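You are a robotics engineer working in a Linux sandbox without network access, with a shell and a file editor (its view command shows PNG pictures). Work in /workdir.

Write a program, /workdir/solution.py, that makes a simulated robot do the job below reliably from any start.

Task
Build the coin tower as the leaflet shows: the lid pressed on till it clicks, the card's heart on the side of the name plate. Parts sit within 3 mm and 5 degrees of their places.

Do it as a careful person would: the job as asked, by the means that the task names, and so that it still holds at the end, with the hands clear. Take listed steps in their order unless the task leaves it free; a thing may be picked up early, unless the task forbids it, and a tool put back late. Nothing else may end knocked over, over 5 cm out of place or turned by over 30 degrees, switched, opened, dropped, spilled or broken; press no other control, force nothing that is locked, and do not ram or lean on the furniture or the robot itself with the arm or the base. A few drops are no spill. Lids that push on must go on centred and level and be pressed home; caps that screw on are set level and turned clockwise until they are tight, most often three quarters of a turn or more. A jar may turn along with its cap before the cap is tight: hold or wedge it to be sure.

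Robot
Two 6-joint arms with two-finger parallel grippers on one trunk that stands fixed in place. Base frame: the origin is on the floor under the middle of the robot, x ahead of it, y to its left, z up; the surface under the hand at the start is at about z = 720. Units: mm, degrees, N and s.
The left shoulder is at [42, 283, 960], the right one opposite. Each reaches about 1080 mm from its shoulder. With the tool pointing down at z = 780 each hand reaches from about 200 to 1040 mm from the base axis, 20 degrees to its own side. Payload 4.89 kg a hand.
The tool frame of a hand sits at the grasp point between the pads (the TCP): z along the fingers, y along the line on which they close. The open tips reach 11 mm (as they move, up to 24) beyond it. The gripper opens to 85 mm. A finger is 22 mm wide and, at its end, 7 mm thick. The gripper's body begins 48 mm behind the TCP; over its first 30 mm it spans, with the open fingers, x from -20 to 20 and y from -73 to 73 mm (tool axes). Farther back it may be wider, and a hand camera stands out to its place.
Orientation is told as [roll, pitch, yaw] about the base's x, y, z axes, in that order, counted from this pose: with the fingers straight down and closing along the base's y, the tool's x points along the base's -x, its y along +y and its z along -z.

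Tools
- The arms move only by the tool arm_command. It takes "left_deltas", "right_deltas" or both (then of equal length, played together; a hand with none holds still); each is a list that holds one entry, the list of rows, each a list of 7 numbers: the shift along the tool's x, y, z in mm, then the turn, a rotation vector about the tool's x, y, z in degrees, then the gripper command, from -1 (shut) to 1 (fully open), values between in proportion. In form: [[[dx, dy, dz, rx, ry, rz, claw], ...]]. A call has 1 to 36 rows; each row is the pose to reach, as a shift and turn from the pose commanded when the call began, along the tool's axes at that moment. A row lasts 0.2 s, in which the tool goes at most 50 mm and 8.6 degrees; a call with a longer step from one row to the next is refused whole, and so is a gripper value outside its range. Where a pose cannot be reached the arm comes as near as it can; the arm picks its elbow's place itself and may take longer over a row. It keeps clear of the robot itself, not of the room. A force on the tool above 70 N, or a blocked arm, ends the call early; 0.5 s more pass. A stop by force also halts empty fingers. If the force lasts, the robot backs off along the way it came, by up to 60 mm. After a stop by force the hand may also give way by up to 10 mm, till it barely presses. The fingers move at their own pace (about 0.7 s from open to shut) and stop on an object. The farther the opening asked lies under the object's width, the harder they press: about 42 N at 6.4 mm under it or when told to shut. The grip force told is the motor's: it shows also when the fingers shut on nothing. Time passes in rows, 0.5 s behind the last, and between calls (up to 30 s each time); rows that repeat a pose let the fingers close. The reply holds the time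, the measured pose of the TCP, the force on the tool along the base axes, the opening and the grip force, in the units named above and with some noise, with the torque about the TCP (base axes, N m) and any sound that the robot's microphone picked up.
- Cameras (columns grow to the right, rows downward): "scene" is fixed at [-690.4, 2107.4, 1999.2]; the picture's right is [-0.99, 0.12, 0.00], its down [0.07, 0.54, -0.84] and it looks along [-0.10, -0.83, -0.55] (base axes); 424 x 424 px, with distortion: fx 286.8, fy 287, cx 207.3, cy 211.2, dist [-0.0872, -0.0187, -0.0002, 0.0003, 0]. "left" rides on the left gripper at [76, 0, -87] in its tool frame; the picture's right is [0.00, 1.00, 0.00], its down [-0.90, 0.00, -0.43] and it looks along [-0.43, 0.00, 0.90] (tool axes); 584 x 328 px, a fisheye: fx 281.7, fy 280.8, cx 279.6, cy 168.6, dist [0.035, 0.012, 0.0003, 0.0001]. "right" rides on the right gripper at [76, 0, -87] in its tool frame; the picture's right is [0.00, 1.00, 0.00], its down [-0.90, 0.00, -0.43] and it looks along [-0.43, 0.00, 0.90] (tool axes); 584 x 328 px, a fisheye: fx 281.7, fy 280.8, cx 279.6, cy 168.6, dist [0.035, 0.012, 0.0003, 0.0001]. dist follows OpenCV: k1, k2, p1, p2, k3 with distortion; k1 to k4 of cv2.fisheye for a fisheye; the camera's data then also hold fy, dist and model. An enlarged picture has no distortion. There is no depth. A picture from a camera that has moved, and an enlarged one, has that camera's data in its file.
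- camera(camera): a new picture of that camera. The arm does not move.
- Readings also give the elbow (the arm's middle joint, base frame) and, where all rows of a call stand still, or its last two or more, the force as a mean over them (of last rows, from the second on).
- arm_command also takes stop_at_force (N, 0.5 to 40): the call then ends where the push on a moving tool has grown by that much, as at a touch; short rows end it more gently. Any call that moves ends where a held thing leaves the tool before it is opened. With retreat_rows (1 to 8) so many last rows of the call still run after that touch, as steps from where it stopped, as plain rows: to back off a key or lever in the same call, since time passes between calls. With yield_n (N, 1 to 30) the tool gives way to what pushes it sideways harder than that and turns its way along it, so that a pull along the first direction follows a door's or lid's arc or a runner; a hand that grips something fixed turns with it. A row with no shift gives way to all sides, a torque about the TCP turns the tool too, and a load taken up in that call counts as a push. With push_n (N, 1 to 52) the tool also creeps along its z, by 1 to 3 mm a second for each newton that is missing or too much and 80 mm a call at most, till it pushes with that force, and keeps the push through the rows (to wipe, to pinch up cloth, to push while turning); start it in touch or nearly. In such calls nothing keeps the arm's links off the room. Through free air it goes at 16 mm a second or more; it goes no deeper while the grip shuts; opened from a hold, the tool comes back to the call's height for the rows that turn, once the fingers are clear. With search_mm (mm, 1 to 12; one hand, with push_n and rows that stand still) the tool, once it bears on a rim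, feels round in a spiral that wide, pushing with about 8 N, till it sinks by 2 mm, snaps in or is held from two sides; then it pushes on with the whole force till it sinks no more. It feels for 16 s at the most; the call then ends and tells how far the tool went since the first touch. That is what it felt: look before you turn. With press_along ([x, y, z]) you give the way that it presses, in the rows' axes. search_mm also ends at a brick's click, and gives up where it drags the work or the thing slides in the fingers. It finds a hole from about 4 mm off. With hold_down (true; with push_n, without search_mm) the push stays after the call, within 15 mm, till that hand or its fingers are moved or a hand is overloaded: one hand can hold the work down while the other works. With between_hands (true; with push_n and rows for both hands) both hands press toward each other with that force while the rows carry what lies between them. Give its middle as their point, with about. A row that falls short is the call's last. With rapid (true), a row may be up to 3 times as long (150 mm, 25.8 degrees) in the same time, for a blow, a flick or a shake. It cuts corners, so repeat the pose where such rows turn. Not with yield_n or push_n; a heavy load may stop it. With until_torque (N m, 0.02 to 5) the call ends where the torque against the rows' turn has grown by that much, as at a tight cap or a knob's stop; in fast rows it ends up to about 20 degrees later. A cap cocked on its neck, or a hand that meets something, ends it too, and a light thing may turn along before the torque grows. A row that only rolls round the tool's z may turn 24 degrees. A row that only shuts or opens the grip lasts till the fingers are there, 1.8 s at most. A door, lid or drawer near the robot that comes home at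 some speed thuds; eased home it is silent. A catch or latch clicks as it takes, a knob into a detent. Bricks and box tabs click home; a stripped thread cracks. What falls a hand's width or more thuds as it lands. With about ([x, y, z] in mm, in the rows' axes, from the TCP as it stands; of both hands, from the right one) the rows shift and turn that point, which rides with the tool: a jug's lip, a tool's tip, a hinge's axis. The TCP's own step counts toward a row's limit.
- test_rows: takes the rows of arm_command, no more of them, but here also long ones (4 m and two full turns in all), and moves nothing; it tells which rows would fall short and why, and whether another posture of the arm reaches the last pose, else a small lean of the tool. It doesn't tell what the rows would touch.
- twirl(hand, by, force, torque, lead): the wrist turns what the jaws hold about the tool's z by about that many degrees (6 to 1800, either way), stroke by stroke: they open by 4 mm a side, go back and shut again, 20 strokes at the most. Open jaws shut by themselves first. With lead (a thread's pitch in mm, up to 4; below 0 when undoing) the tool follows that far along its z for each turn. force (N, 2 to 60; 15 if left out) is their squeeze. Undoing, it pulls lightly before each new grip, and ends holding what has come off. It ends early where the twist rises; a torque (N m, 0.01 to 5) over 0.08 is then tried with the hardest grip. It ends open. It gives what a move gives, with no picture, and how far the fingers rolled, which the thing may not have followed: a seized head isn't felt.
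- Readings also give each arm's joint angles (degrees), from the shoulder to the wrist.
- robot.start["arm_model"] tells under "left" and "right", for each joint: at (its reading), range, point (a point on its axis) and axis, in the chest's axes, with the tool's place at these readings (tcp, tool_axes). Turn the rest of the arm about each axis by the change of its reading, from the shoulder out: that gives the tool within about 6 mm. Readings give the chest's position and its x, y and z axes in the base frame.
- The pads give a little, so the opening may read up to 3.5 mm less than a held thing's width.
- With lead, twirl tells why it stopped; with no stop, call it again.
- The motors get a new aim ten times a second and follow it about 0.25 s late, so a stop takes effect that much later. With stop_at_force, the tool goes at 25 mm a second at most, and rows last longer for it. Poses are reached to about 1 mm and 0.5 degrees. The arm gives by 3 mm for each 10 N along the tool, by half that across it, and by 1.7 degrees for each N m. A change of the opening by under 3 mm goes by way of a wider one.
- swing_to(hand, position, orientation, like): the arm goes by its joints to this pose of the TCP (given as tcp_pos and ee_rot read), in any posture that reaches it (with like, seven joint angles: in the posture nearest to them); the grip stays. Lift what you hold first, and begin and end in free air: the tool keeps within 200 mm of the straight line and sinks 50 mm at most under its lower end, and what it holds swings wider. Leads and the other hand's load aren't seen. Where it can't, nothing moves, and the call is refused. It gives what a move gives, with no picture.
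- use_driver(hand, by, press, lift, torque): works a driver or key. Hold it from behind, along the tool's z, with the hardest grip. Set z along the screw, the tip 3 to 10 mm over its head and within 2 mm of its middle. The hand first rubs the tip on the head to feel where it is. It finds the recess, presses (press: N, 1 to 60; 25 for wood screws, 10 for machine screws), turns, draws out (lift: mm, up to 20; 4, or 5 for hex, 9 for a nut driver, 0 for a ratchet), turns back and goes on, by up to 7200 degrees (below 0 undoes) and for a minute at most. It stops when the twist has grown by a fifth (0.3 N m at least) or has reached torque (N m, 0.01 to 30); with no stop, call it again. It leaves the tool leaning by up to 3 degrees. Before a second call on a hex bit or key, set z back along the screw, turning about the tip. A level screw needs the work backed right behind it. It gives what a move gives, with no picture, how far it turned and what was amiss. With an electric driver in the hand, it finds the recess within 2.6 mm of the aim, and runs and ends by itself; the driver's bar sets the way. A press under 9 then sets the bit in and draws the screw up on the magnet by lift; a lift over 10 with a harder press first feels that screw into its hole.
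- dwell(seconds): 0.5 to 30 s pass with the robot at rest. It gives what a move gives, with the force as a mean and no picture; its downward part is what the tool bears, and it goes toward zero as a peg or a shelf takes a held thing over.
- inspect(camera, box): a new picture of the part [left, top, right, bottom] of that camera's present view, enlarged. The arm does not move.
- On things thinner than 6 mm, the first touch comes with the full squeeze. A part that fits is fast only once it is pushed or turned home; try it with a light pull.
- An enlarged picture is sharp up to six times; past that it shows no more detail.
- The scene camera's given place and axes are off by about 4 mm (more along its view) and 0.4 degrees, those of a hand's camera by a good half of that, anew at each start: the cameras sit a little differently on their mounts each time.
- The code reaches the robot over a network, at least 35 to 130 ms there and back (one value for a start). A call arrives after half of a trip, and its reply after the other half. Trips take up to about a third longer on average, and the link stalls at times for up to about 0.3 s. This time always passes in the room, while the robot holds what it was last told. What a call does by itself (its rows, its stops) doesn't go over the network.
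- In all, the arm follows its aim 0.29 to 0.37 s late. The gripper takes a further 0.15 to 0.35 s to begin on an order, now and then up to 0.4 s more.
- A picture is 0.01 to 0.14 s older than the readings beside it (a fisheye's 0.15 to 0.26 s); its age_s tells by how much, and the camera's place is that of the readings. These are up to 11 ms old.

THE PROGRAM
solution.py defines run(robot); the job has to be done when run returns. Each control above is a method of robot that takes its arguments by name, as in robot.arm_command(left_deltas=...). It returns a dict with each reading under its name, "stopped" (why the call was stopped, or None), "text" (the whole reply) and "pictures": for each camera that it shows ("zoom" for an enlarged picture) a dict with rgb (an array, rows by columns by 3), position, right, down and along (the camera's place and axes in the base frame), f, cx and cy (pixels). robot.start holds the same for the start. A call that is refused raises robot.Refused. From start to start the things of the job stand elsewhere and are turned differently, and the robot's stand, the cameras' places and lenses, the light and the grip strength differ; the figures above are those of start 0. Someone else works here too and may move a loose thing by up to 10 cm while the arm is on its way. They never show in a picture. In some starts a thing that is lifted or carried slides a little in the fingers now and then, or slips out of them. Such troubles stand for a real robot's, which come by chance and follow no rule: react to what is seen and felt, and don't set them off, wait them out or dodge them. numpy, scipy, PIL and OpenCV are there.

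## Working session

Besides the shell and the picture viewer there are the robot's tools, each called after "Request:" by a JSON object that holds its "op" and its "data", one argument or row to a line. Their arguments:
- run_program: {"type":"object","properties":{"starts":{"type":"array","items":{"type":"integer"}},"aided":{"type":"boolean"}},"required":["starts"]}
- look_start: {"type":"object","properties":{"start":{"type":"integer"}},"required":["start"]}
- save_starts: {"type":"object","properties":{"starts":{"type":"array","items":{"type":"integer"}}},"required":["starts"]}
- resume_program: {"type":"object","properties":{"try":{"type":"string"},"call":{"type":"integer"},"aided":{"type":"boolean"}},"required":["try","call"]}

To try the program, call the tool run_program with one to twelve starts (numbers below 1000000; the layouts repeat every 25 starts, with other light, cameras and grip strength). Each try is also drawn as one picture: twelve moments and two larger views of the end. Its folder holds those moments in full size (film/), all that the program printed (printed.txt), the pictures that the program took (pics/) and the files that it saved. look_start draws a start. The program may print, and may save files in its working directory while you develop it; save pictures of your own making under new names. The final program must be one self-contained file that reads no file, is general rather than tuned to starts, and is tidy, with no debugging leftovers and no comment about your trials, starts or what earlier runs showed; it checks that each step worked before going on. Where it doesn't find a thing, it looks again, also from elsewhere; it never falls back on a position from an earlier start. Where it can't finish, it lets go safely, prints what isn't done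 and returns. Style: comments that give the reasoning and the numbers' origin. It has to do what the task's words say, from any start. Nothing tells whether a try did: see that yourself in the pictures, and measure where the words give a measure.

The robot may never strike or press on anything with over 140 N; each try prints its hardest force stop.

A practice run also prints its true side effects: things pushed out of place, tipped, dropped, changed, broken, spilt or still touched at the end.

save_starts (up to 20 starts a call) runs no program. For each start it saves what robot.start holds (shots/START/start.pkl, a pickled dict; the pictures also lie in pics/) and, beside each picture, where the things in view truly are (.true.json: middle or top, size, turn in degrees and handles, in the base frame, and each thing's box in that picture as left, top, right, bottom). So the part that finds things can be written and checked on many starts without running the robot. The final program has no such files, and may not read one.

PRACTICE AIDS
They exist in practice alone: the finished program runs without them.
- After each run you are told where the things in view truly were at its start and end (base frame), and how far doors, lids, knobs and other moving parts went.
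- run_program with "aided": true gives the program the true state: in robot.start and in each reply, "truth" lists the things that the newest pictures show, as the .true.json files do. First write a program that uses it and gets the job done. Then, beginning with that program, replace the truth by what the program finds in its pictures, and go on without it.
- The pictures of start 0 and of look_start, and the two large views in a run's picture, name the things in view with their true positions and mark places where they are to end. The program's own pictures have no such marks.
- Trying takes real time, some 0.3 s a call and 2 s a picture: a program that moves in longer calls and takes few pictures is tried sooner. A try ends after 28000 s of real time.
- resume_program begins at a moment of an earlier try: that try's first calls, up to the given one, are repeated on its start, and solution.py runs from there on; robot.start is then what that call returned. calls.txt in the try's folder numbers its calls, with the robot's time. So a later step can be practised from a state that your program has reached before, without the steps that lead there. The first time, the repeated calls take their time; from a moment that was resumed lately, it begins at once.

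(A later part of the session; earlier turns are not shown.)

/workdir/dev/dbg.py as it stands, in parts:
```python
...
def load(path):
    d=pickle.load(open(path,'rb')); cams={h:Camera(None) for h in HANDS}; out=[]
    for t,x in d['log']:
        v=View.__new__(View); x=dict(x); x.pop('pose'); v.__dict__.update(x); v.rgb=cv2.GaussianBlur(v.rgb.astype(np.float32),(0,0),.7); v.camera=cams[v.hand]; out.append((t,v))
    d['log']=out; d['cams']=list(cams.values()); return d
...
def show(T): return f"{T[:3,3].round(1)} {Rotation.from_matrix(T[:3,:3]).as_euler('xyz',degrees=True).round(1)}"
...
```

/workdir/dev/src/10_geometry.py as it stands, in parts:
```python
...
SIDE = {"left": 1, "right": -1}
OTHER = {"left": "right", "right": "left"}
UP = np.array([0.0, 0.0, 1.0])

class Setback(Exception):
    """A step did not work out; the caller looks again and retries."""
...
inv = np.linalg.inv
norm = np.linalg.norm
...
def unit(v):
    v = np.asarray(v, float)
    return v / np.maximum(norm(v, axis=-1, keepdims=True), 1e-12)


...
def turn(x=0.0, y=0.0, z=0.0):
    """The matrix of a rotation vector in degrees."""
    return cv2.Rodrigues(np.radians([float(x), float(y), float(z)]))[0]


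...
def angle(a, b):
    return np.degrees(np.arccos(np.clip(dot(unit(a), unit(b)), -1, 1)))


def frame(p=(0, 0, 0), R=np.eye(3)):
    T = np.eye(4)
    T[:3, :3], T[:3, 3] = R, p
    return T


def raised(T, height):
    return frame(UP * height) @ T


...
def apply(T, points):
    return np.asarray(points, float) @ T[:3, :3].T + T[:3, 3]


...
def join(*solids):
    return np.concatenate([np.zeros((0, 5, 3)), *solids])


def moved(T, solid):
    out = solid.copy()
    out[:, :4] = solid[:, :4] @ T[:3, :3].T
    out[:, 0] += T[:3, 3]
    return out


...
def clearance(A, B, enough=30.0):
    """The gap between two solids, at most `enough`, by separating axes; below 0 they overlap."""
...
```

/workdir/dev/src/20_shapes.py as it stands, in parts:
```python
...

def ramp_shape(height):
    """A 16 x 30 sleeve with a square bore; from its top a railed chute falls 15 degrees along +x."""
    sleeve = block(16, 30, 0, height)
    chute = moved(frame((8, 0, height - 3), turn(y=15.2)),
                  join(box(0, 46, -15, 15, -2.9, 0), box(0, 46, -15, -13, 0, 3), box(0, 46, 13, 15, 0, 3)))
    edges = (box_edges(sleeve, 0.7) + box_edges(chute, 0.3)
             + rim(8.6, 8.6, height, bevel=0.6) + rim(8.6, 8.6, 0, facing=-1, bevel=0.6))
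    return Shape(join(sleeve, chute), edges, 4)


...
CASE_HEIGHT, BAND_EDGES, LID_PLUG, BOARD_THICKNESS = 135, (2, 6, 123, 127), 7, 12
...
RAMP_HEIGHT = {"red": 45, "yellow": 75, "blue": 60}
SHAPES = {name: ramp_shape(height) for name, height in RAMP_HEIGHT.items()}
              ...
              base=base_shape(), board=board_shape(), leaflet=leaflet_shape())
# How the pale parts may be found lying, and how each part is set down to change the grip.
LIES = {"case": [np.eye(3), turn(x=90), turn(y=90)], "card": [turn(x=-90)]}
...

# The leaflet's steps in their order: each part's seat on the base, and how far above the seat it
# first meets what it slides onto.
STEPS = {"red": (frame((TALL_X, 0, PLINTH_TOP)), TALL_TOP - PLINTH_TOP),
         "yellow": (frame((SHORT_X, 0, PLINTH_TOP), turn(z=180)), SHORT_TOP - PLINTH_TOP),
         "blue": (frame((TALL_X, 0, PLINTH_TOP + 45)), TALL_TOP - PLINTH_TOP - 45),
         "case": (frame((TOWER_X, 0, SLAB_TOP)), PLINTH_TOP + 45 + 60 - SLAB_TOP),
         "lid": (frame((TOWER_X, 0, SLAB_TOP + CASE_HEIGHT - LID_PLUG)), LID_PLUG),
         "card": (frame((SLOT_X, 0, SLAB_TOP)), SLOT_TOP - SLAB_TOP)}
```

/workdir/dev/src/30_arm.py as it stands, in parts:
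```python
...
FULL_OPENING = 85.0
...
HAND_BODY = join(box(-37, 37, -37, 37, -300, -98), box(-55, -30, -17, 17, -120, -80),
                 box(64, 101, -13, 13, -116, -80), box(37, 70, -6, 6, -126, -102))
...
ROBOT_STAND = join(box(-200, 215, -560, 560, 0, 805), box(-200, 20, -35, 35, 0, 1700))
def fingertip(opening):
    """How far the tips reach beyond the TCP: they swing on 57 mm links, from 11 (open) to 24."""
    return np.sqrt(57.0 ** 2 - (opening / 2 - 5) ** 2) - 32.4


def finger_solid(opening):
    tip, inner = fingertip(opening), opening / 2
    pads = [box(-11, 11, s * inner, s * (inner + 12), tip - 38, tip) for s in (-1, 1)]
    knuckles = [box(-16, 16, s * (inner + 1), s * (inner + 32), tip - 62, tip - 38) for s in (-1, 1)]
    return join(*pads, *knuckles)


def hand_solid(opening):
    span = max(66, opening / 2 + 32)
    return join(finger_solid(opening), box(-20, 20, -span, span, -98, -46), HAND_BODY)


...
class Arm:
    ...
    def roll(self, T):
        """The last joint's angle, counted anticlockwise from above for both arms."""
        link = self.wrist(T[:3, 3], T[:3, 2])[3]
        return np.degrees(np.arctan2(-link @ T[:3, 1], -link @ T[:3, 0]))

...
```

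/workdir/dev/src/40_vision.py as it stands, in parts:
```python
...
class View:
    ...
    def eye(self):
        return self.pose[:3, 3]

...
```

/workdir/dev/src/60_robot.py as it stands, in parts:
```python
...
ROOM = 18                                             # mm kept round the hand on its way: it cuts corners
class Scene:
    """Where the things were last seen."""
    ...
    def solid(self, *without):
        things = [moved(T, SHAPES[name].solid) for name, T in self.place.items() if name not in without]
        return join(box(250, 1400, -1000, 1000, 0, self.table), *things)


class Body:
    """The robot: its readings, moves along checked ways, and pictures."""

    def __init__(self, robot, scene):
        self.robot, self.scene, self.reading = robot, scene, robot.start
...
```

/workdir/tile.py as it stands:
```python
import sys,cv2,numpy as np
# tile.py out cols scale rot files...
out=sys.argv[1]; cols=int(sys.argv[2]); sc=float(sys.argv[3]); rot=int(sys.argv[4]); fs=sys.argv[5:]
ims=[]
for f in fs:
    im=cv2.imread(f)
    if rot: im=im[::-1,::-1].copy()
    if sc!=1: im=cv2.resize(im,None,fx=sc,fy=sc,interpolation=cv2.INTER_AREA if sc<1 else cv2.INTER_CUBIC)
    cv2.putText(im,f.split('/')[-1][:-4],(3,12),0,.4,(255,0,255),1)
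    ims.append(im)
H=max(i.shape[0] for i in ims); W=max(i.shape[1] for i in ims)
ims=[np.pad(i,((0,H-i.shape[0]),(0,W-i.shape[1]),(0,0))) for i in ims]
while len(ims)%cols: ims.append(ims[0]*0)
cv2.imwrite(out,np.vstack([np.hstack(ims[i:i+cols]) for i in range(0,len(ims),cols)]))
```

```bash
cd /workdir && ls -l --time-style=full-iso runs/01[01]_*/film.png | awk '{print $7,$9}'; ls -l --time-style=full-iso runs/012_start3/ runs/012_start3/pics/*.png runs/012_start3/film | awk '{print substr($7,1,8),$9}' | tr '\n' ' '; cat runs/012_start3/calls.txt | awk '{printf "%s:%s%s ",$1,$2,substr($4,1,1)}'
```

```text
00:00:00.000000000 runs/010_start30/film.png
00:00:00.000000000 runs/010_start36/film.png
00:00:00.000000000 runs/011_start0/film.png
00:00:00.000000000 runs/011_start1/film.png
00:00:00.000000000 runs/011_start14/film.png
00:00:00.000000000 runs/011_start15/film.png
00:00:00.000000000 runs/011_start17/film.png
00:00:00.000000000 runs/011_start18/film.png
00:00:00.000000000 runs/011_start2/film.png
00:00:00.000000000 runs/011_start3/film.png
00:00:00.000000000 runs/011_start4/film.png
00:00:00.000000000 runs/011_start7/film.png
00:00:00.000000000 runs/011_start8/film.png
00:00:00.000000000 runs/011_start9/film.png
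00:00:00 runs/012_start3/pics/000_left.png 00:00:00 runs/012_start3/pics/000_right.png 00:00:00 runs/012_start3/pics/000_scene.png 00:00:00 runs/012_start3/pics/002_zoom.png 00:00:00 runs/012_start3/pics/005_zoom.png 00:00:00 runs/012_start3/pics/007_zoom.png 00:00:00 runs/012_start3/pics/010_zoom.png 00:00:00 runs/012_start3/pics/011_zoom.png 00:00:00 runs/012_start3/pics/015_zoom.png 00:00:00 runs/012_start3/pics/018_zoom.png 00:00:00 runs/012_start3/pics/021_zoom.png 00:00:00 runs/012_start3/pics/023_zoom.png 00:00:00 runs/012_start3/pics/027_zoom.png 00:00:00 runs/012_start3/pics/030_zoom.png 00:00:00 runs/012_start3/pics/033_zoom.png 00:00:00 runs/012_start3/pics/038_zoom.png 00:00:00 runs/012_start3/pics/041_zoom.png 00:00:00 runs/012_start3/pics/044_zoom.png 00:00:00 runs/012_start3/pics/058_zoom.png 00:00:00 runs/012_start3/pics/059_zoom.png 00:00:00 runs/012_start3/pics/066_zoom.png 00:00:00 runs/012_start3/pics/069_zoom.png 00:00:00 runs/012_start3/pics/070_zoom.png 00:00:00 runs/012_start3/pics/075_zoom.png 00:00:00 runs/012_start3/pics/078_zoom.png 00:00:00 runs/012_start3/pics/083_zoom.png 00:00:00 runs/012_start3/pics/092_zoom.png 00:00:00 runs/012_start3/pics/093_zoom.png 00:00:00 runs/012_start3/pics/100_zoom.png 00:00:00 runs/012_start3/pics/104_zoom.png 00:00:00 runs/012_start3/pics/105_zoom.png 00:00:00 runs/012_start3/pics/111_zoom.png 00:00:00 runs/012_start3/pics/113_zoom.png 00:00:00 runs/012_start3/pics/119_zoom.png 00:00:00 runs/012_start3/pics/129_zoom.png 00:00:00 runs/012_start3/pics/130_zoom.png 00:00:00 runs/012_start3/pics/138_zoom.png 00:00:00 runs/012_start3/pics/141_zoom.png 00:00:00 runs/012_start3/pics/142_zoom.png 00:00:00 runs/012_start3/pics/148_zoom.png 00:00:00 runs/012_start3/pics/150_zoom.png 00:00:00 runs/012_start3/pics/154_zoom.png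       00:00:00 calls.txt 14:43:52 film 00:00:00 film.png 14:37:26 k001_loc_red.pkl 14:38:34 k002_held_red.pkl 14:39:05 k003_seat_red.pkl 14:39:26 k004_loc_yellow.pkl 14:40:13 k005_held_yellow.pkl 14:40:37 k006_seat_yellow.pkl 14:40:57 k007_loc_blue.pkl 14:42:06 k008_held_blue.pkl 14:42:56 k009_seat_blue.pkl 14:43:19 k010_loc_case.pkl 14:43:32 log.txt 14:43:26 pics 14:43:34 printed.txt 14:35:20 solution.py       00:00:00 00_0s.png 00:00:00 01_27s.png 00:00:00 02_53s.png 00:00:00 03_66s.png 00:00:00 04_104s.png 00:00:00 05_126s.png 00:00:00 06_155s.png 00:00:00 07_193s.png 00:00:00 08_230s.png 00:00:00 09_266s.png 00:00:00 10_321s.png 00:00:00 11_368s.png 1:3.7a 2:3.7i 3:8.4a 4:8.5i 5:12.6a 6:12.7i 7:17.4a 8:17.4i 9:19.7i 10:27.2a 11:29.3a 12:29.4i 13:35.1a 14:35.2i 15:40.9a 16:41.0i 17:45.5a 18:45.6i 19:52.9a 20:54.8a 21:54.9i 22:60.4a 23:60.5i 24:66.3a 25:66.4i 26:72.3a 27:96.4a 28:96.5i 29:104.5a 30:104.5i 31:107.8a 32:109.9a 33:110.0i 34:113.9a 35:115.7a 36:117.8a 37:125.8a 38:133.6a 39:136.1a 40:137.5a 41:143.5a 42:143.6i 43:143.7i 44:145.6a 45:146.6a 46:147.7a 47:150.3a 48:155.1a 49:155.2i 50:156.9a 51:159.3a 52:159.4i 53:159.5i 54:166.1a 55:170.2a 56:173.5a 57:173.6i 58:181.6a 59:181.7i 60:185.1a 61:192.9a 62:194.2a 63:194.2i 64:198.0a 65:199.8a 66:201.9a 67:207.6a 68:209.0a 69:214.2a 70:215.8a 71:215.9i 72:216.0i 73:217.9a 74:218.9a 75:220.0a 76:222.7a 77:226.3a 78:226.4i 79:228.0a 80:230.5a 81:230.6i 82:230.6i 83:236.3a 84:242.0a 85:246.0a 86:247.8a 87:247.9i 88:255.9a 89:256.0i 90:265.6a 91:266.7a 92:268.5a 93:275.0a 94:275.1i 95:279.0a 96:280.8a 97:282.9a 98:290.8a 99:294.5a 100:296.1a 101:302.0a 102:302.0i 103:302.1i 104:304.0a 105:305.0a 106:306.1a 107:308.2a 108:321.0a 109:322.2a 110:322.2i 111:324.1a 112:326.6a 113:326.6i 114:326.7i 115:333.0a 116:336.9a 117:339.6a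 118:341.5a 119:341.6i 120:349.4a 121:349.4i 122:354.1a 123:357.5a 124:357.6i 125:361.3a 126:363.4a 127:365.4a 128:368.4a 
```

View /workdir/runs/012_start3/film.png

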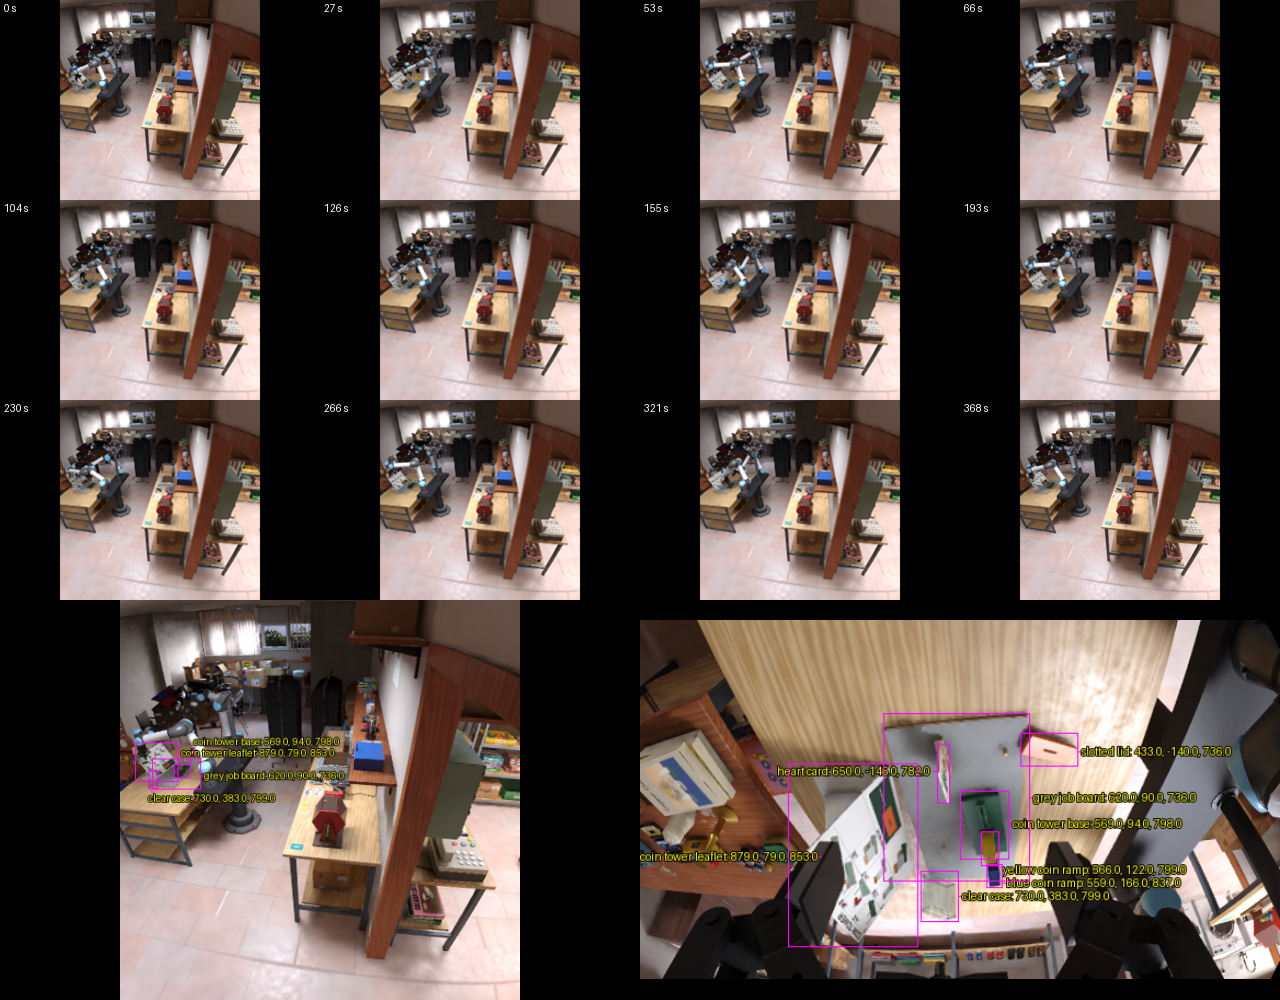

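```bash
cd /workdir && ls -l --time-style=full-iso runs/011_*/data.pkl runs/011_*/solution.py | awk '{print substr($7,1,8),$9}' | sort; P=runs/012_start3/pics; python3 tile.py pics/a.png 4 .7 1 $P/058_zoom.png $P/059_zoom.png $P/092_zoom.png $P/093_zoom.png $P/129_zoom.png $P/130_zoom.png $P/141_zoom.png $P/142_zoom.png $P/148_zoom.png $P/150_zoom.png $P/154_zoom.png $P/044_zoom.png
```

```text
13:54:15 runs/011_start18/solution.py
13:54:17 runs/011_start8/solution.py
13:54:18 runs/011_start7/solution.py
13:54:20 runs/011_start15/solution.py
13:55:18 runs/011_start3/solution.py
13:55:24 runs/011_start0/solution.py
13:55:24 runs/011_start2/solution.py
13:55:26 runs/011_start9/solution.py
13:56:25 runs/011_start18/data.pkl
13:56:32 runs/011_start7/data.pkl
13:56:33 runs/011_start15/data.pkl
13:56:36 runs/011_start8/data.pkl
13:56:51 runs/011_start14/solution.py
13:56:53 runs/011_start17/solution.py
13:56:53 runs/011_start4/solution.py
13:56:54 runs/011_start1/solution.py
13:57:36 runs/011_start3/data.pkl
13:57:42 runs/011_start2/data.pkl
13:57:45 runs/011_start9/data.pkl
13:57:47 runs/011_start0/data.pkl
13:58:19 runs/011_start17/data.pkl
13:58:20 runs/011_start4/data.pkl
13:58:21 runs/011_start1/data.pkl
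13:58:21 runs/011_start14/data.pkl
```

View /workdir/pics/a.png

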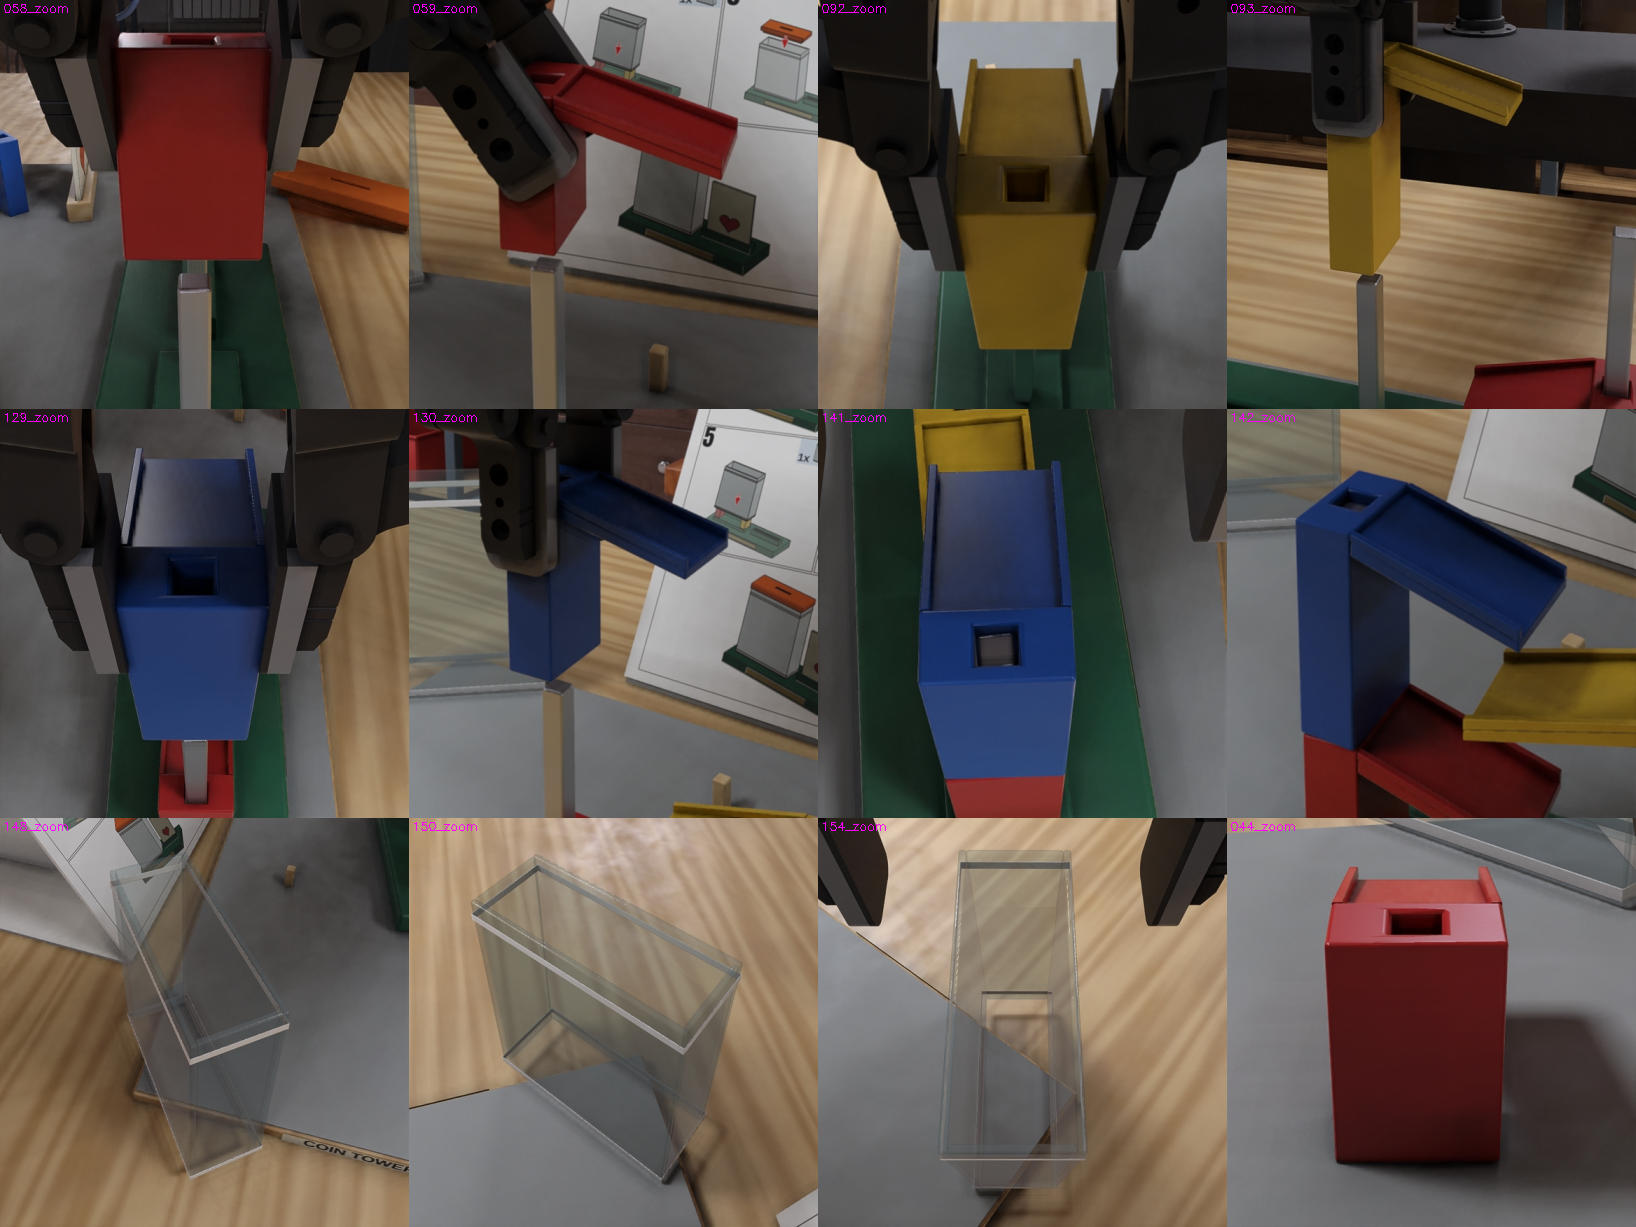

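```bash
cd /workdir && cat > dev/src/70_plan.py <<'E'
# --------------------------------------------------------------------------
# Planning: which hand takes a part how, and whether it passes it to the other.
# --------------------------------------------------------------------------

# A grip: the tool's pose in the part's axes, the width held, the opening before and after, how poor a
# hold it is, and whether it is good enough to fit the part with.
Grip = collections.namedtuple("Grip", "pose width opening cost precise")
BACK_OFF = frame((0, 0, -70))                         # where the fingers come from and go back to
HOVER = 10                                            # mm under a part while it is measured over its seat


def grips(contact, along, across, width, tilts, depths, cost=0.0, precise=False):
    """Grips that close `across` on a point; the fingers point `along`, tilted about the closing line.

    A depth is how far the tips reach past the point; at 11 mm the pads have a square hold round it.
    """
    found = []
    for tilt, depth, y in itertools.product(tilts, depths, (across, -across)):
        z = turn(*tilt * across) @ along
        pose = frame(contact - z * (fingertip(width) - depth), np.column_stack([np.cross(y, z), y, z]))
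        found.append(Grip(pose, width, min(width + 20, FULL_OPENING),
                          cost + abs(tilt) / 4 + 1.5 * (max(depths) - depth), precise))
    return found


def swept(grip):
    """The room that a hand takes while it closes or opens."""
    return join(hand_solid(grip.opening), finger_solid(grip.width + 4))


def part_grips(name):
    found = []
    if name in RAMP_HEIGHT:
        top, chute = RAMP_HEIGHT[name], chute_pose(RAMP_HEIGHT[name])
        found += grips((0, 0, top - 13), -UP, Y, 30, range(-60, 61, 12), (11, 5), precise=True)
        # For a ramp that lies on its head, on its back or on its side.
        found += grips((0, 0, 7), UP, Y, 30, range(-60, 61, 20), (6, 1))
        found += grips(apply(chute, (36, 0, 0)), -chute[:3, 0], Y, 30, range(-80, 81, 20), (7,), 5)
        for s in (-1, 1):
            found += grips((0, 0, (top - 38) / 2), s * Y, X, 16, (-20, 0, 20), (9, 2))
            found += grips(apply(chute, (36, 0, 0)), s * Y, chute[:3, 2], 6, (-20, 0, 20), (10, 3), 25)
    elif name == "case":
        for z, along in ((CASE_HEIGHT, -UP), (0, UP)):
            for x in (0, -35, 35):
                found += grips((x, 0, z) + 17 * along, along, Y, 44, range(-60, 61, 15), (11,), abs(x) / 3, z > 0)
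            # Lying flat it is too wide for the fingers, so one of them goes in at an open end.
            for s, t in itertools.product((-1, 1), repeat=2):
                found += grips((s * 55.5, -6 * t * along[2], z) + 9 * along, along, t * X, 3, (25, 33, 40), (9,))
    elif name == "lid":
        for x, along in itertools.product((0, -42, 42), (-UP, UP)):
            found += grips((x, 0, 13), along, Y, 48, range(-48, 49, 12), (7, 4, 1, -1), abs(x) / 4, x == 0 > along[2])
    else:
        found += grips((0, 0, 82), -UP, Y, 4, range(-45, 46, 15), (11,), precise=True)
        for contact, along in (((0, 0, 16), UP), ((26, 0, 50), -X), ((-26, 0, 50), X)):
            found += grips(contact, along, Y, 4, range(-45, 46, 15), (9,))
        # Lying flat it just fits between the open fingers.
        for z, s in itertools.product((30, 50, 70), (-1, 1)):
            found += grips((0, 0, z), s * Y, X, 80, (0,), (-1,), 20 + abs(z - 50))
    return [grip for grip in found if clearance(moved(grip.pose, swept(grip)), SHAPES[name].solid) > 1.5]


def cheapest_first(options):
    return sorted((option for option in options if option[0] < np.inf), key=lambda option: option[0])


class Planner:
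    """Chooses grips and poses for one part among the things as they stand."""

    def __init__(self, body, name):
        self.arms, self.name, self.scene = body.arms, name, body.scene
        self.obstacles = join(self.scene.solid(name), ROBOT_STAND)
        self.grips = part_grips(name)

    def cost(self, hand, grip, part, lift=40):
        """How awkward it is to reach the part at a pose with this grip and to lift it; inf if impossible."""
        arm, T = self.arms[hand], part @ grip.pose
        if T[2, 2] > 0:
            return np.inf
        solid, least = swept(grip), np.inf
        for P in (T, T @ BACK_OFF, raised(T, lift), T @ frame(BACK_OFF[:3, 3] / 2), raised(T, lift / 2)):
            least = min(least, arm.gap(P, solid, self.obstacles))
            if least < 1.5:
                return np.inf
        crossing = max(0, -SIDE[hand] * apply(T, (0, 0, -150))[1])
        return 60 / least + crossing / 12 + angle(T[:3, 2], -UP) / 10 + max(0, abs(arm.roll(T)) - 150)

    def seating(self, hand, grip):
        """The cost of fitting the part with this grip, and the best of its seats."""
        return min(((self.cost(hand, grip, seat, STEPS[self.name][1] + HOVER) if grip.precise else np.inf, seat)
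                    for seat in self.scene.seats(self.name)), key=lambda option: option[0])

    def passes(self, holds):
        """Ways to pass the part from one of the (cost, hand, grip) holds to a grip that can fit it."""
        takers = {hand: cheapest_first((grip.cost + self.seating(hand, grip)[0], grip) for grip in self.grips)
                  for hand in HANDS}
        options = []
        for cost, hand, grip in holds:
            giver = moved(grip.pose, swept(grip))
            for onward, second in takers[OTHER[hand]]:
                gap = clearance(giver, moved(second.pose, swept(second)))
                options.append((cost + onward + (150 / gap if gap > 4 else np.inf), hand, grip, second))
        return cheapest_first(options)[:40]

    def meeting(self, hand, grip, second, near):
        """A pose of the part in free air where both hands reach it, each leaning to its own side."""
        shape, other = SHAPES[self.name], OTHER[hand]
        a, b = grip.pose[:3, 2], second.pose[:3, 2]
        if angle(a, b) > 150:
            return None
        across, up = SIDE[hand] * unit(b - a), -unit(a + b)
        spots = np.array(list(itertools.product((500, 620), (-200, 0, 200), self.scene.table + np.array([150, 280]))))
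        turns = sorted(itertools.product((0, -30, 30, -55, 55), (0, -30, 30)), key=norm)
        giver = join(swept(grip), moved(inv(grip.pose), shape.solid))
        for spot, (yaw, lean) in itertools.product(sorted(spots, key=lambda spot: norm(spot - near)), turns):
            part = frame(spot, turn(z=yaw) @ turn(y=lean) @ [np.cross(across, up), across, up]) @ frame(-shape.centre)
            A, B = part @ grip.pose, part @ second.pose
            if all(arm.gap(T @ back, solid, self.obstacles) > ROOM + 7 and abs(arm.roll(T)) < 150
                   for arm, T, solid in ((self.arms[hand], A, giver), (self.arms[other], B, swept(second)))
                   for back in (np.eye(4), BACK_OFF)):
                links = self.arms[hand].links(A), self.arms[other].links(B)
                if min(clearance(links[0], join(links[1], moved(B, HAND_BODY))),
                       clearance(links[1], moved(A, HAND_BODY))) > ROOM + 7:
                    return part
        return None

    def first_grip(self):
        """The hand and grip for picking the part up; if possible one that can also fit it."""
        here = self.scene.place[self.name]
        holds = cheapest_first((grip.cost + self.cost(hand, grip, here), hand, grip)
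                               for hand in HANDS for grip in self.grips)
        for _, hand, grip in cheapest_first((cost + self.seating(*hold)[0], *hold) for cost, *hold in holds):
            return hand, grip
        for _, hand, grip, second in self.passes(holds[:40]):
            if self.meeting(hand, grip, second, here[:3, 3]) is not None:
                return hand, grip
        raise Setback(f"no grip suits the {self.name} where it lies")

    def next_grip(self, hand, grip, near):
        """Where the other hand takes the part over, and with which grip."""
        for _, _, _, second in self.passes([(0, hand, grip)]):
            part = self.meeting(hand, grip, second, near)
            if part is not None:
                return part, second
        raise Setback(f"the {self.name} cannot be passed to the other hand")


E
python3 - <<'E'
p='/workdir/dev/src/10_geometry.py'; s=open(p).read()
s=s.replace("UP = np.array([0.0, 0.0, 1.0])","X, Y, UP = np.eye(3)"); open(p,'w').write(s)
p='/workdir/dev/src/20_shapes.py'; s=open(p).read()
s=s.replace('''def ramp_shape(height):''','''def chute_pose(height):
    return frame((8, 0, height - 3), turn(y=15.2))


def ramp_shape(height):''').replace("chute = moved(frame((8, 0, height - 3), turn(y=15.2)),","chute = moved(chute_pose(height),")
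a=s.index('# How the pale'); b=s.index("\n# The leaflet's steps")
s=s[:a]+'''LIES = {"case": [np.eye(3), turn(x=90), turn(y=90)], "card": [turn(x=-90)]}    # how the pale parts may rest
'''+s[b:]
open(p,'w').write(s)
p='/workdir/dev/src/60_robot.py'; s=open(p).read()
s=s.replace('''self.table), *things)
''','''self.table), *things)

    def seats(self, name):
        """The poses in which a part is in its place; the case and the lid fit either way round."""
        seat = self.place["base"] @ STEPS[name][0]
        return [seat] + [seat @ frame(R=turn(z=180))] * (name in ("case", "lid"))
''')
open(p,'w').write(s)
E
cat > dev/tplan.py <<'E'
from dbg import *
import types
S,start=pickle.load(open('dev/scenes.pkl','rb'))
print({n:len(part_grips(n)) for n in STEPS})
def tryplan(b,n,tag,quiet=True):
    sc=b.scene; t0=time.time(); P=Planner(b,n)
    try: h,g=P.first_grip()
    except Setback as e: print(tag,n,e,show(sc.place[n]),f'{time.time()-t0:.1f}s',sum(P.cost(h,g,sc.place[n])<np.inf for h in HANDS for g in P.grips)); return False
    row=f'{tag} {n} {time.time()-t0:.1f}s {h} w{g.width} c{P.cost(h,g,sc.place[n]):.0f} tilt {angle((sc.place[n]@g.pose)[:3,2],-UP):.0f} {g.pose[:3,3].round()}'
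    if P.seating(h,g)[0]==np.inf:
        T,g2=P.next_grip(h,g,sc.place[n][:3,3])
        print(row,'pass at',apply(T,SHAPES[n].centre).round(),g2.pose[:3,3].round(),f'tilt {angle(g2.pose[:3,2],-UP):.0f} gap {clearance(moved(g.pose,swept(g)),moved(g2.pose,swept(g2))):.0f}')
    elif not quiet: print(row)
    return True
if __name__=='__main__':
  for s,(tab,pl) in S.items():
    sc=Scene(); sc.table=tab; sc.place=dict(pl); b=Body(types.SimpleNamespace(start=start),sc)
    for n in STEPS:
        tryplan(b,n,s); sc.place[n]=sc.seats(n)[0]
E
python3 dev/tplan.py
```

```text
{'red': 138, 'yellow': 138, 'blue': 138, 'case': 92, 'lid': 432, 'card': 68}
1 case no grip suits the case where it lies [585.6 456.1 740.1] [88.8 -0.4 10.1] 0.4s 0
4 blue 0.7s left w16 c9 tilt 0 [  0. -16.  11.] pass at [620. 200. 870.] [ 0.  0. 60.] tilt 0 gap 9
4 case no grip suits the case where it lies [636.8 313.3 742.5] [-90.1  -0.2   1.4] 0.4s 0
7 red 0.3s left w30 c9 tilt 31 [  0.   0. -16.] pass at [620. 200. 870.] [ 7.  0. 42.] tilt 36 gap 9
8 yellow 0.4s right w16 c9 tilt 1 [ 0. 16. 18.] pass at [ 620. -200.  870.] [ 0.  0. 75.] tilt 0 gap 17
9 yellow 0.6s right w16 c27 tilt 0 [ 0. 16. 18.] pass at [ 500. -200.  870.] [ 0.  0. 75.] tilt 0 gap 17
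9 case no grip suits the case where it lies [548.4 271.5 740.3] [  89.7    0.1 -169.4] 0.4s 0
14 case no grip suits the case where it lies [526.9 -20.6 741.4] [-89.9   0.3  59.4] 0.3s 0
15 yellow 0.4s right w30 c4 tilt 15 [59.  0. 58.] pass at [ 500. -200.  870.] [ 0.  0. 75.] tilt 0 gap 22
15 case no grip suits the case where it lies [466.7 213.5 742. ] [ 90.1  -0.5 -88.8] 0.4s 0
17 case no grip suits the case where it lies [593.1 274.5 740.9] [ 89.9  -0.2 -78.2] 0.3s 0
18 red 0.3s left w16 c9 tilt 20 [  0. -21.  -4.] pass at [500. 200. 870.] [ 7.  0. 42.] tilt 36 gap 10
18 case no grip suits the case where it lies [475.8  97.8 741.8] [  90.2   -0.1 -113.1] 0.4s 0
```

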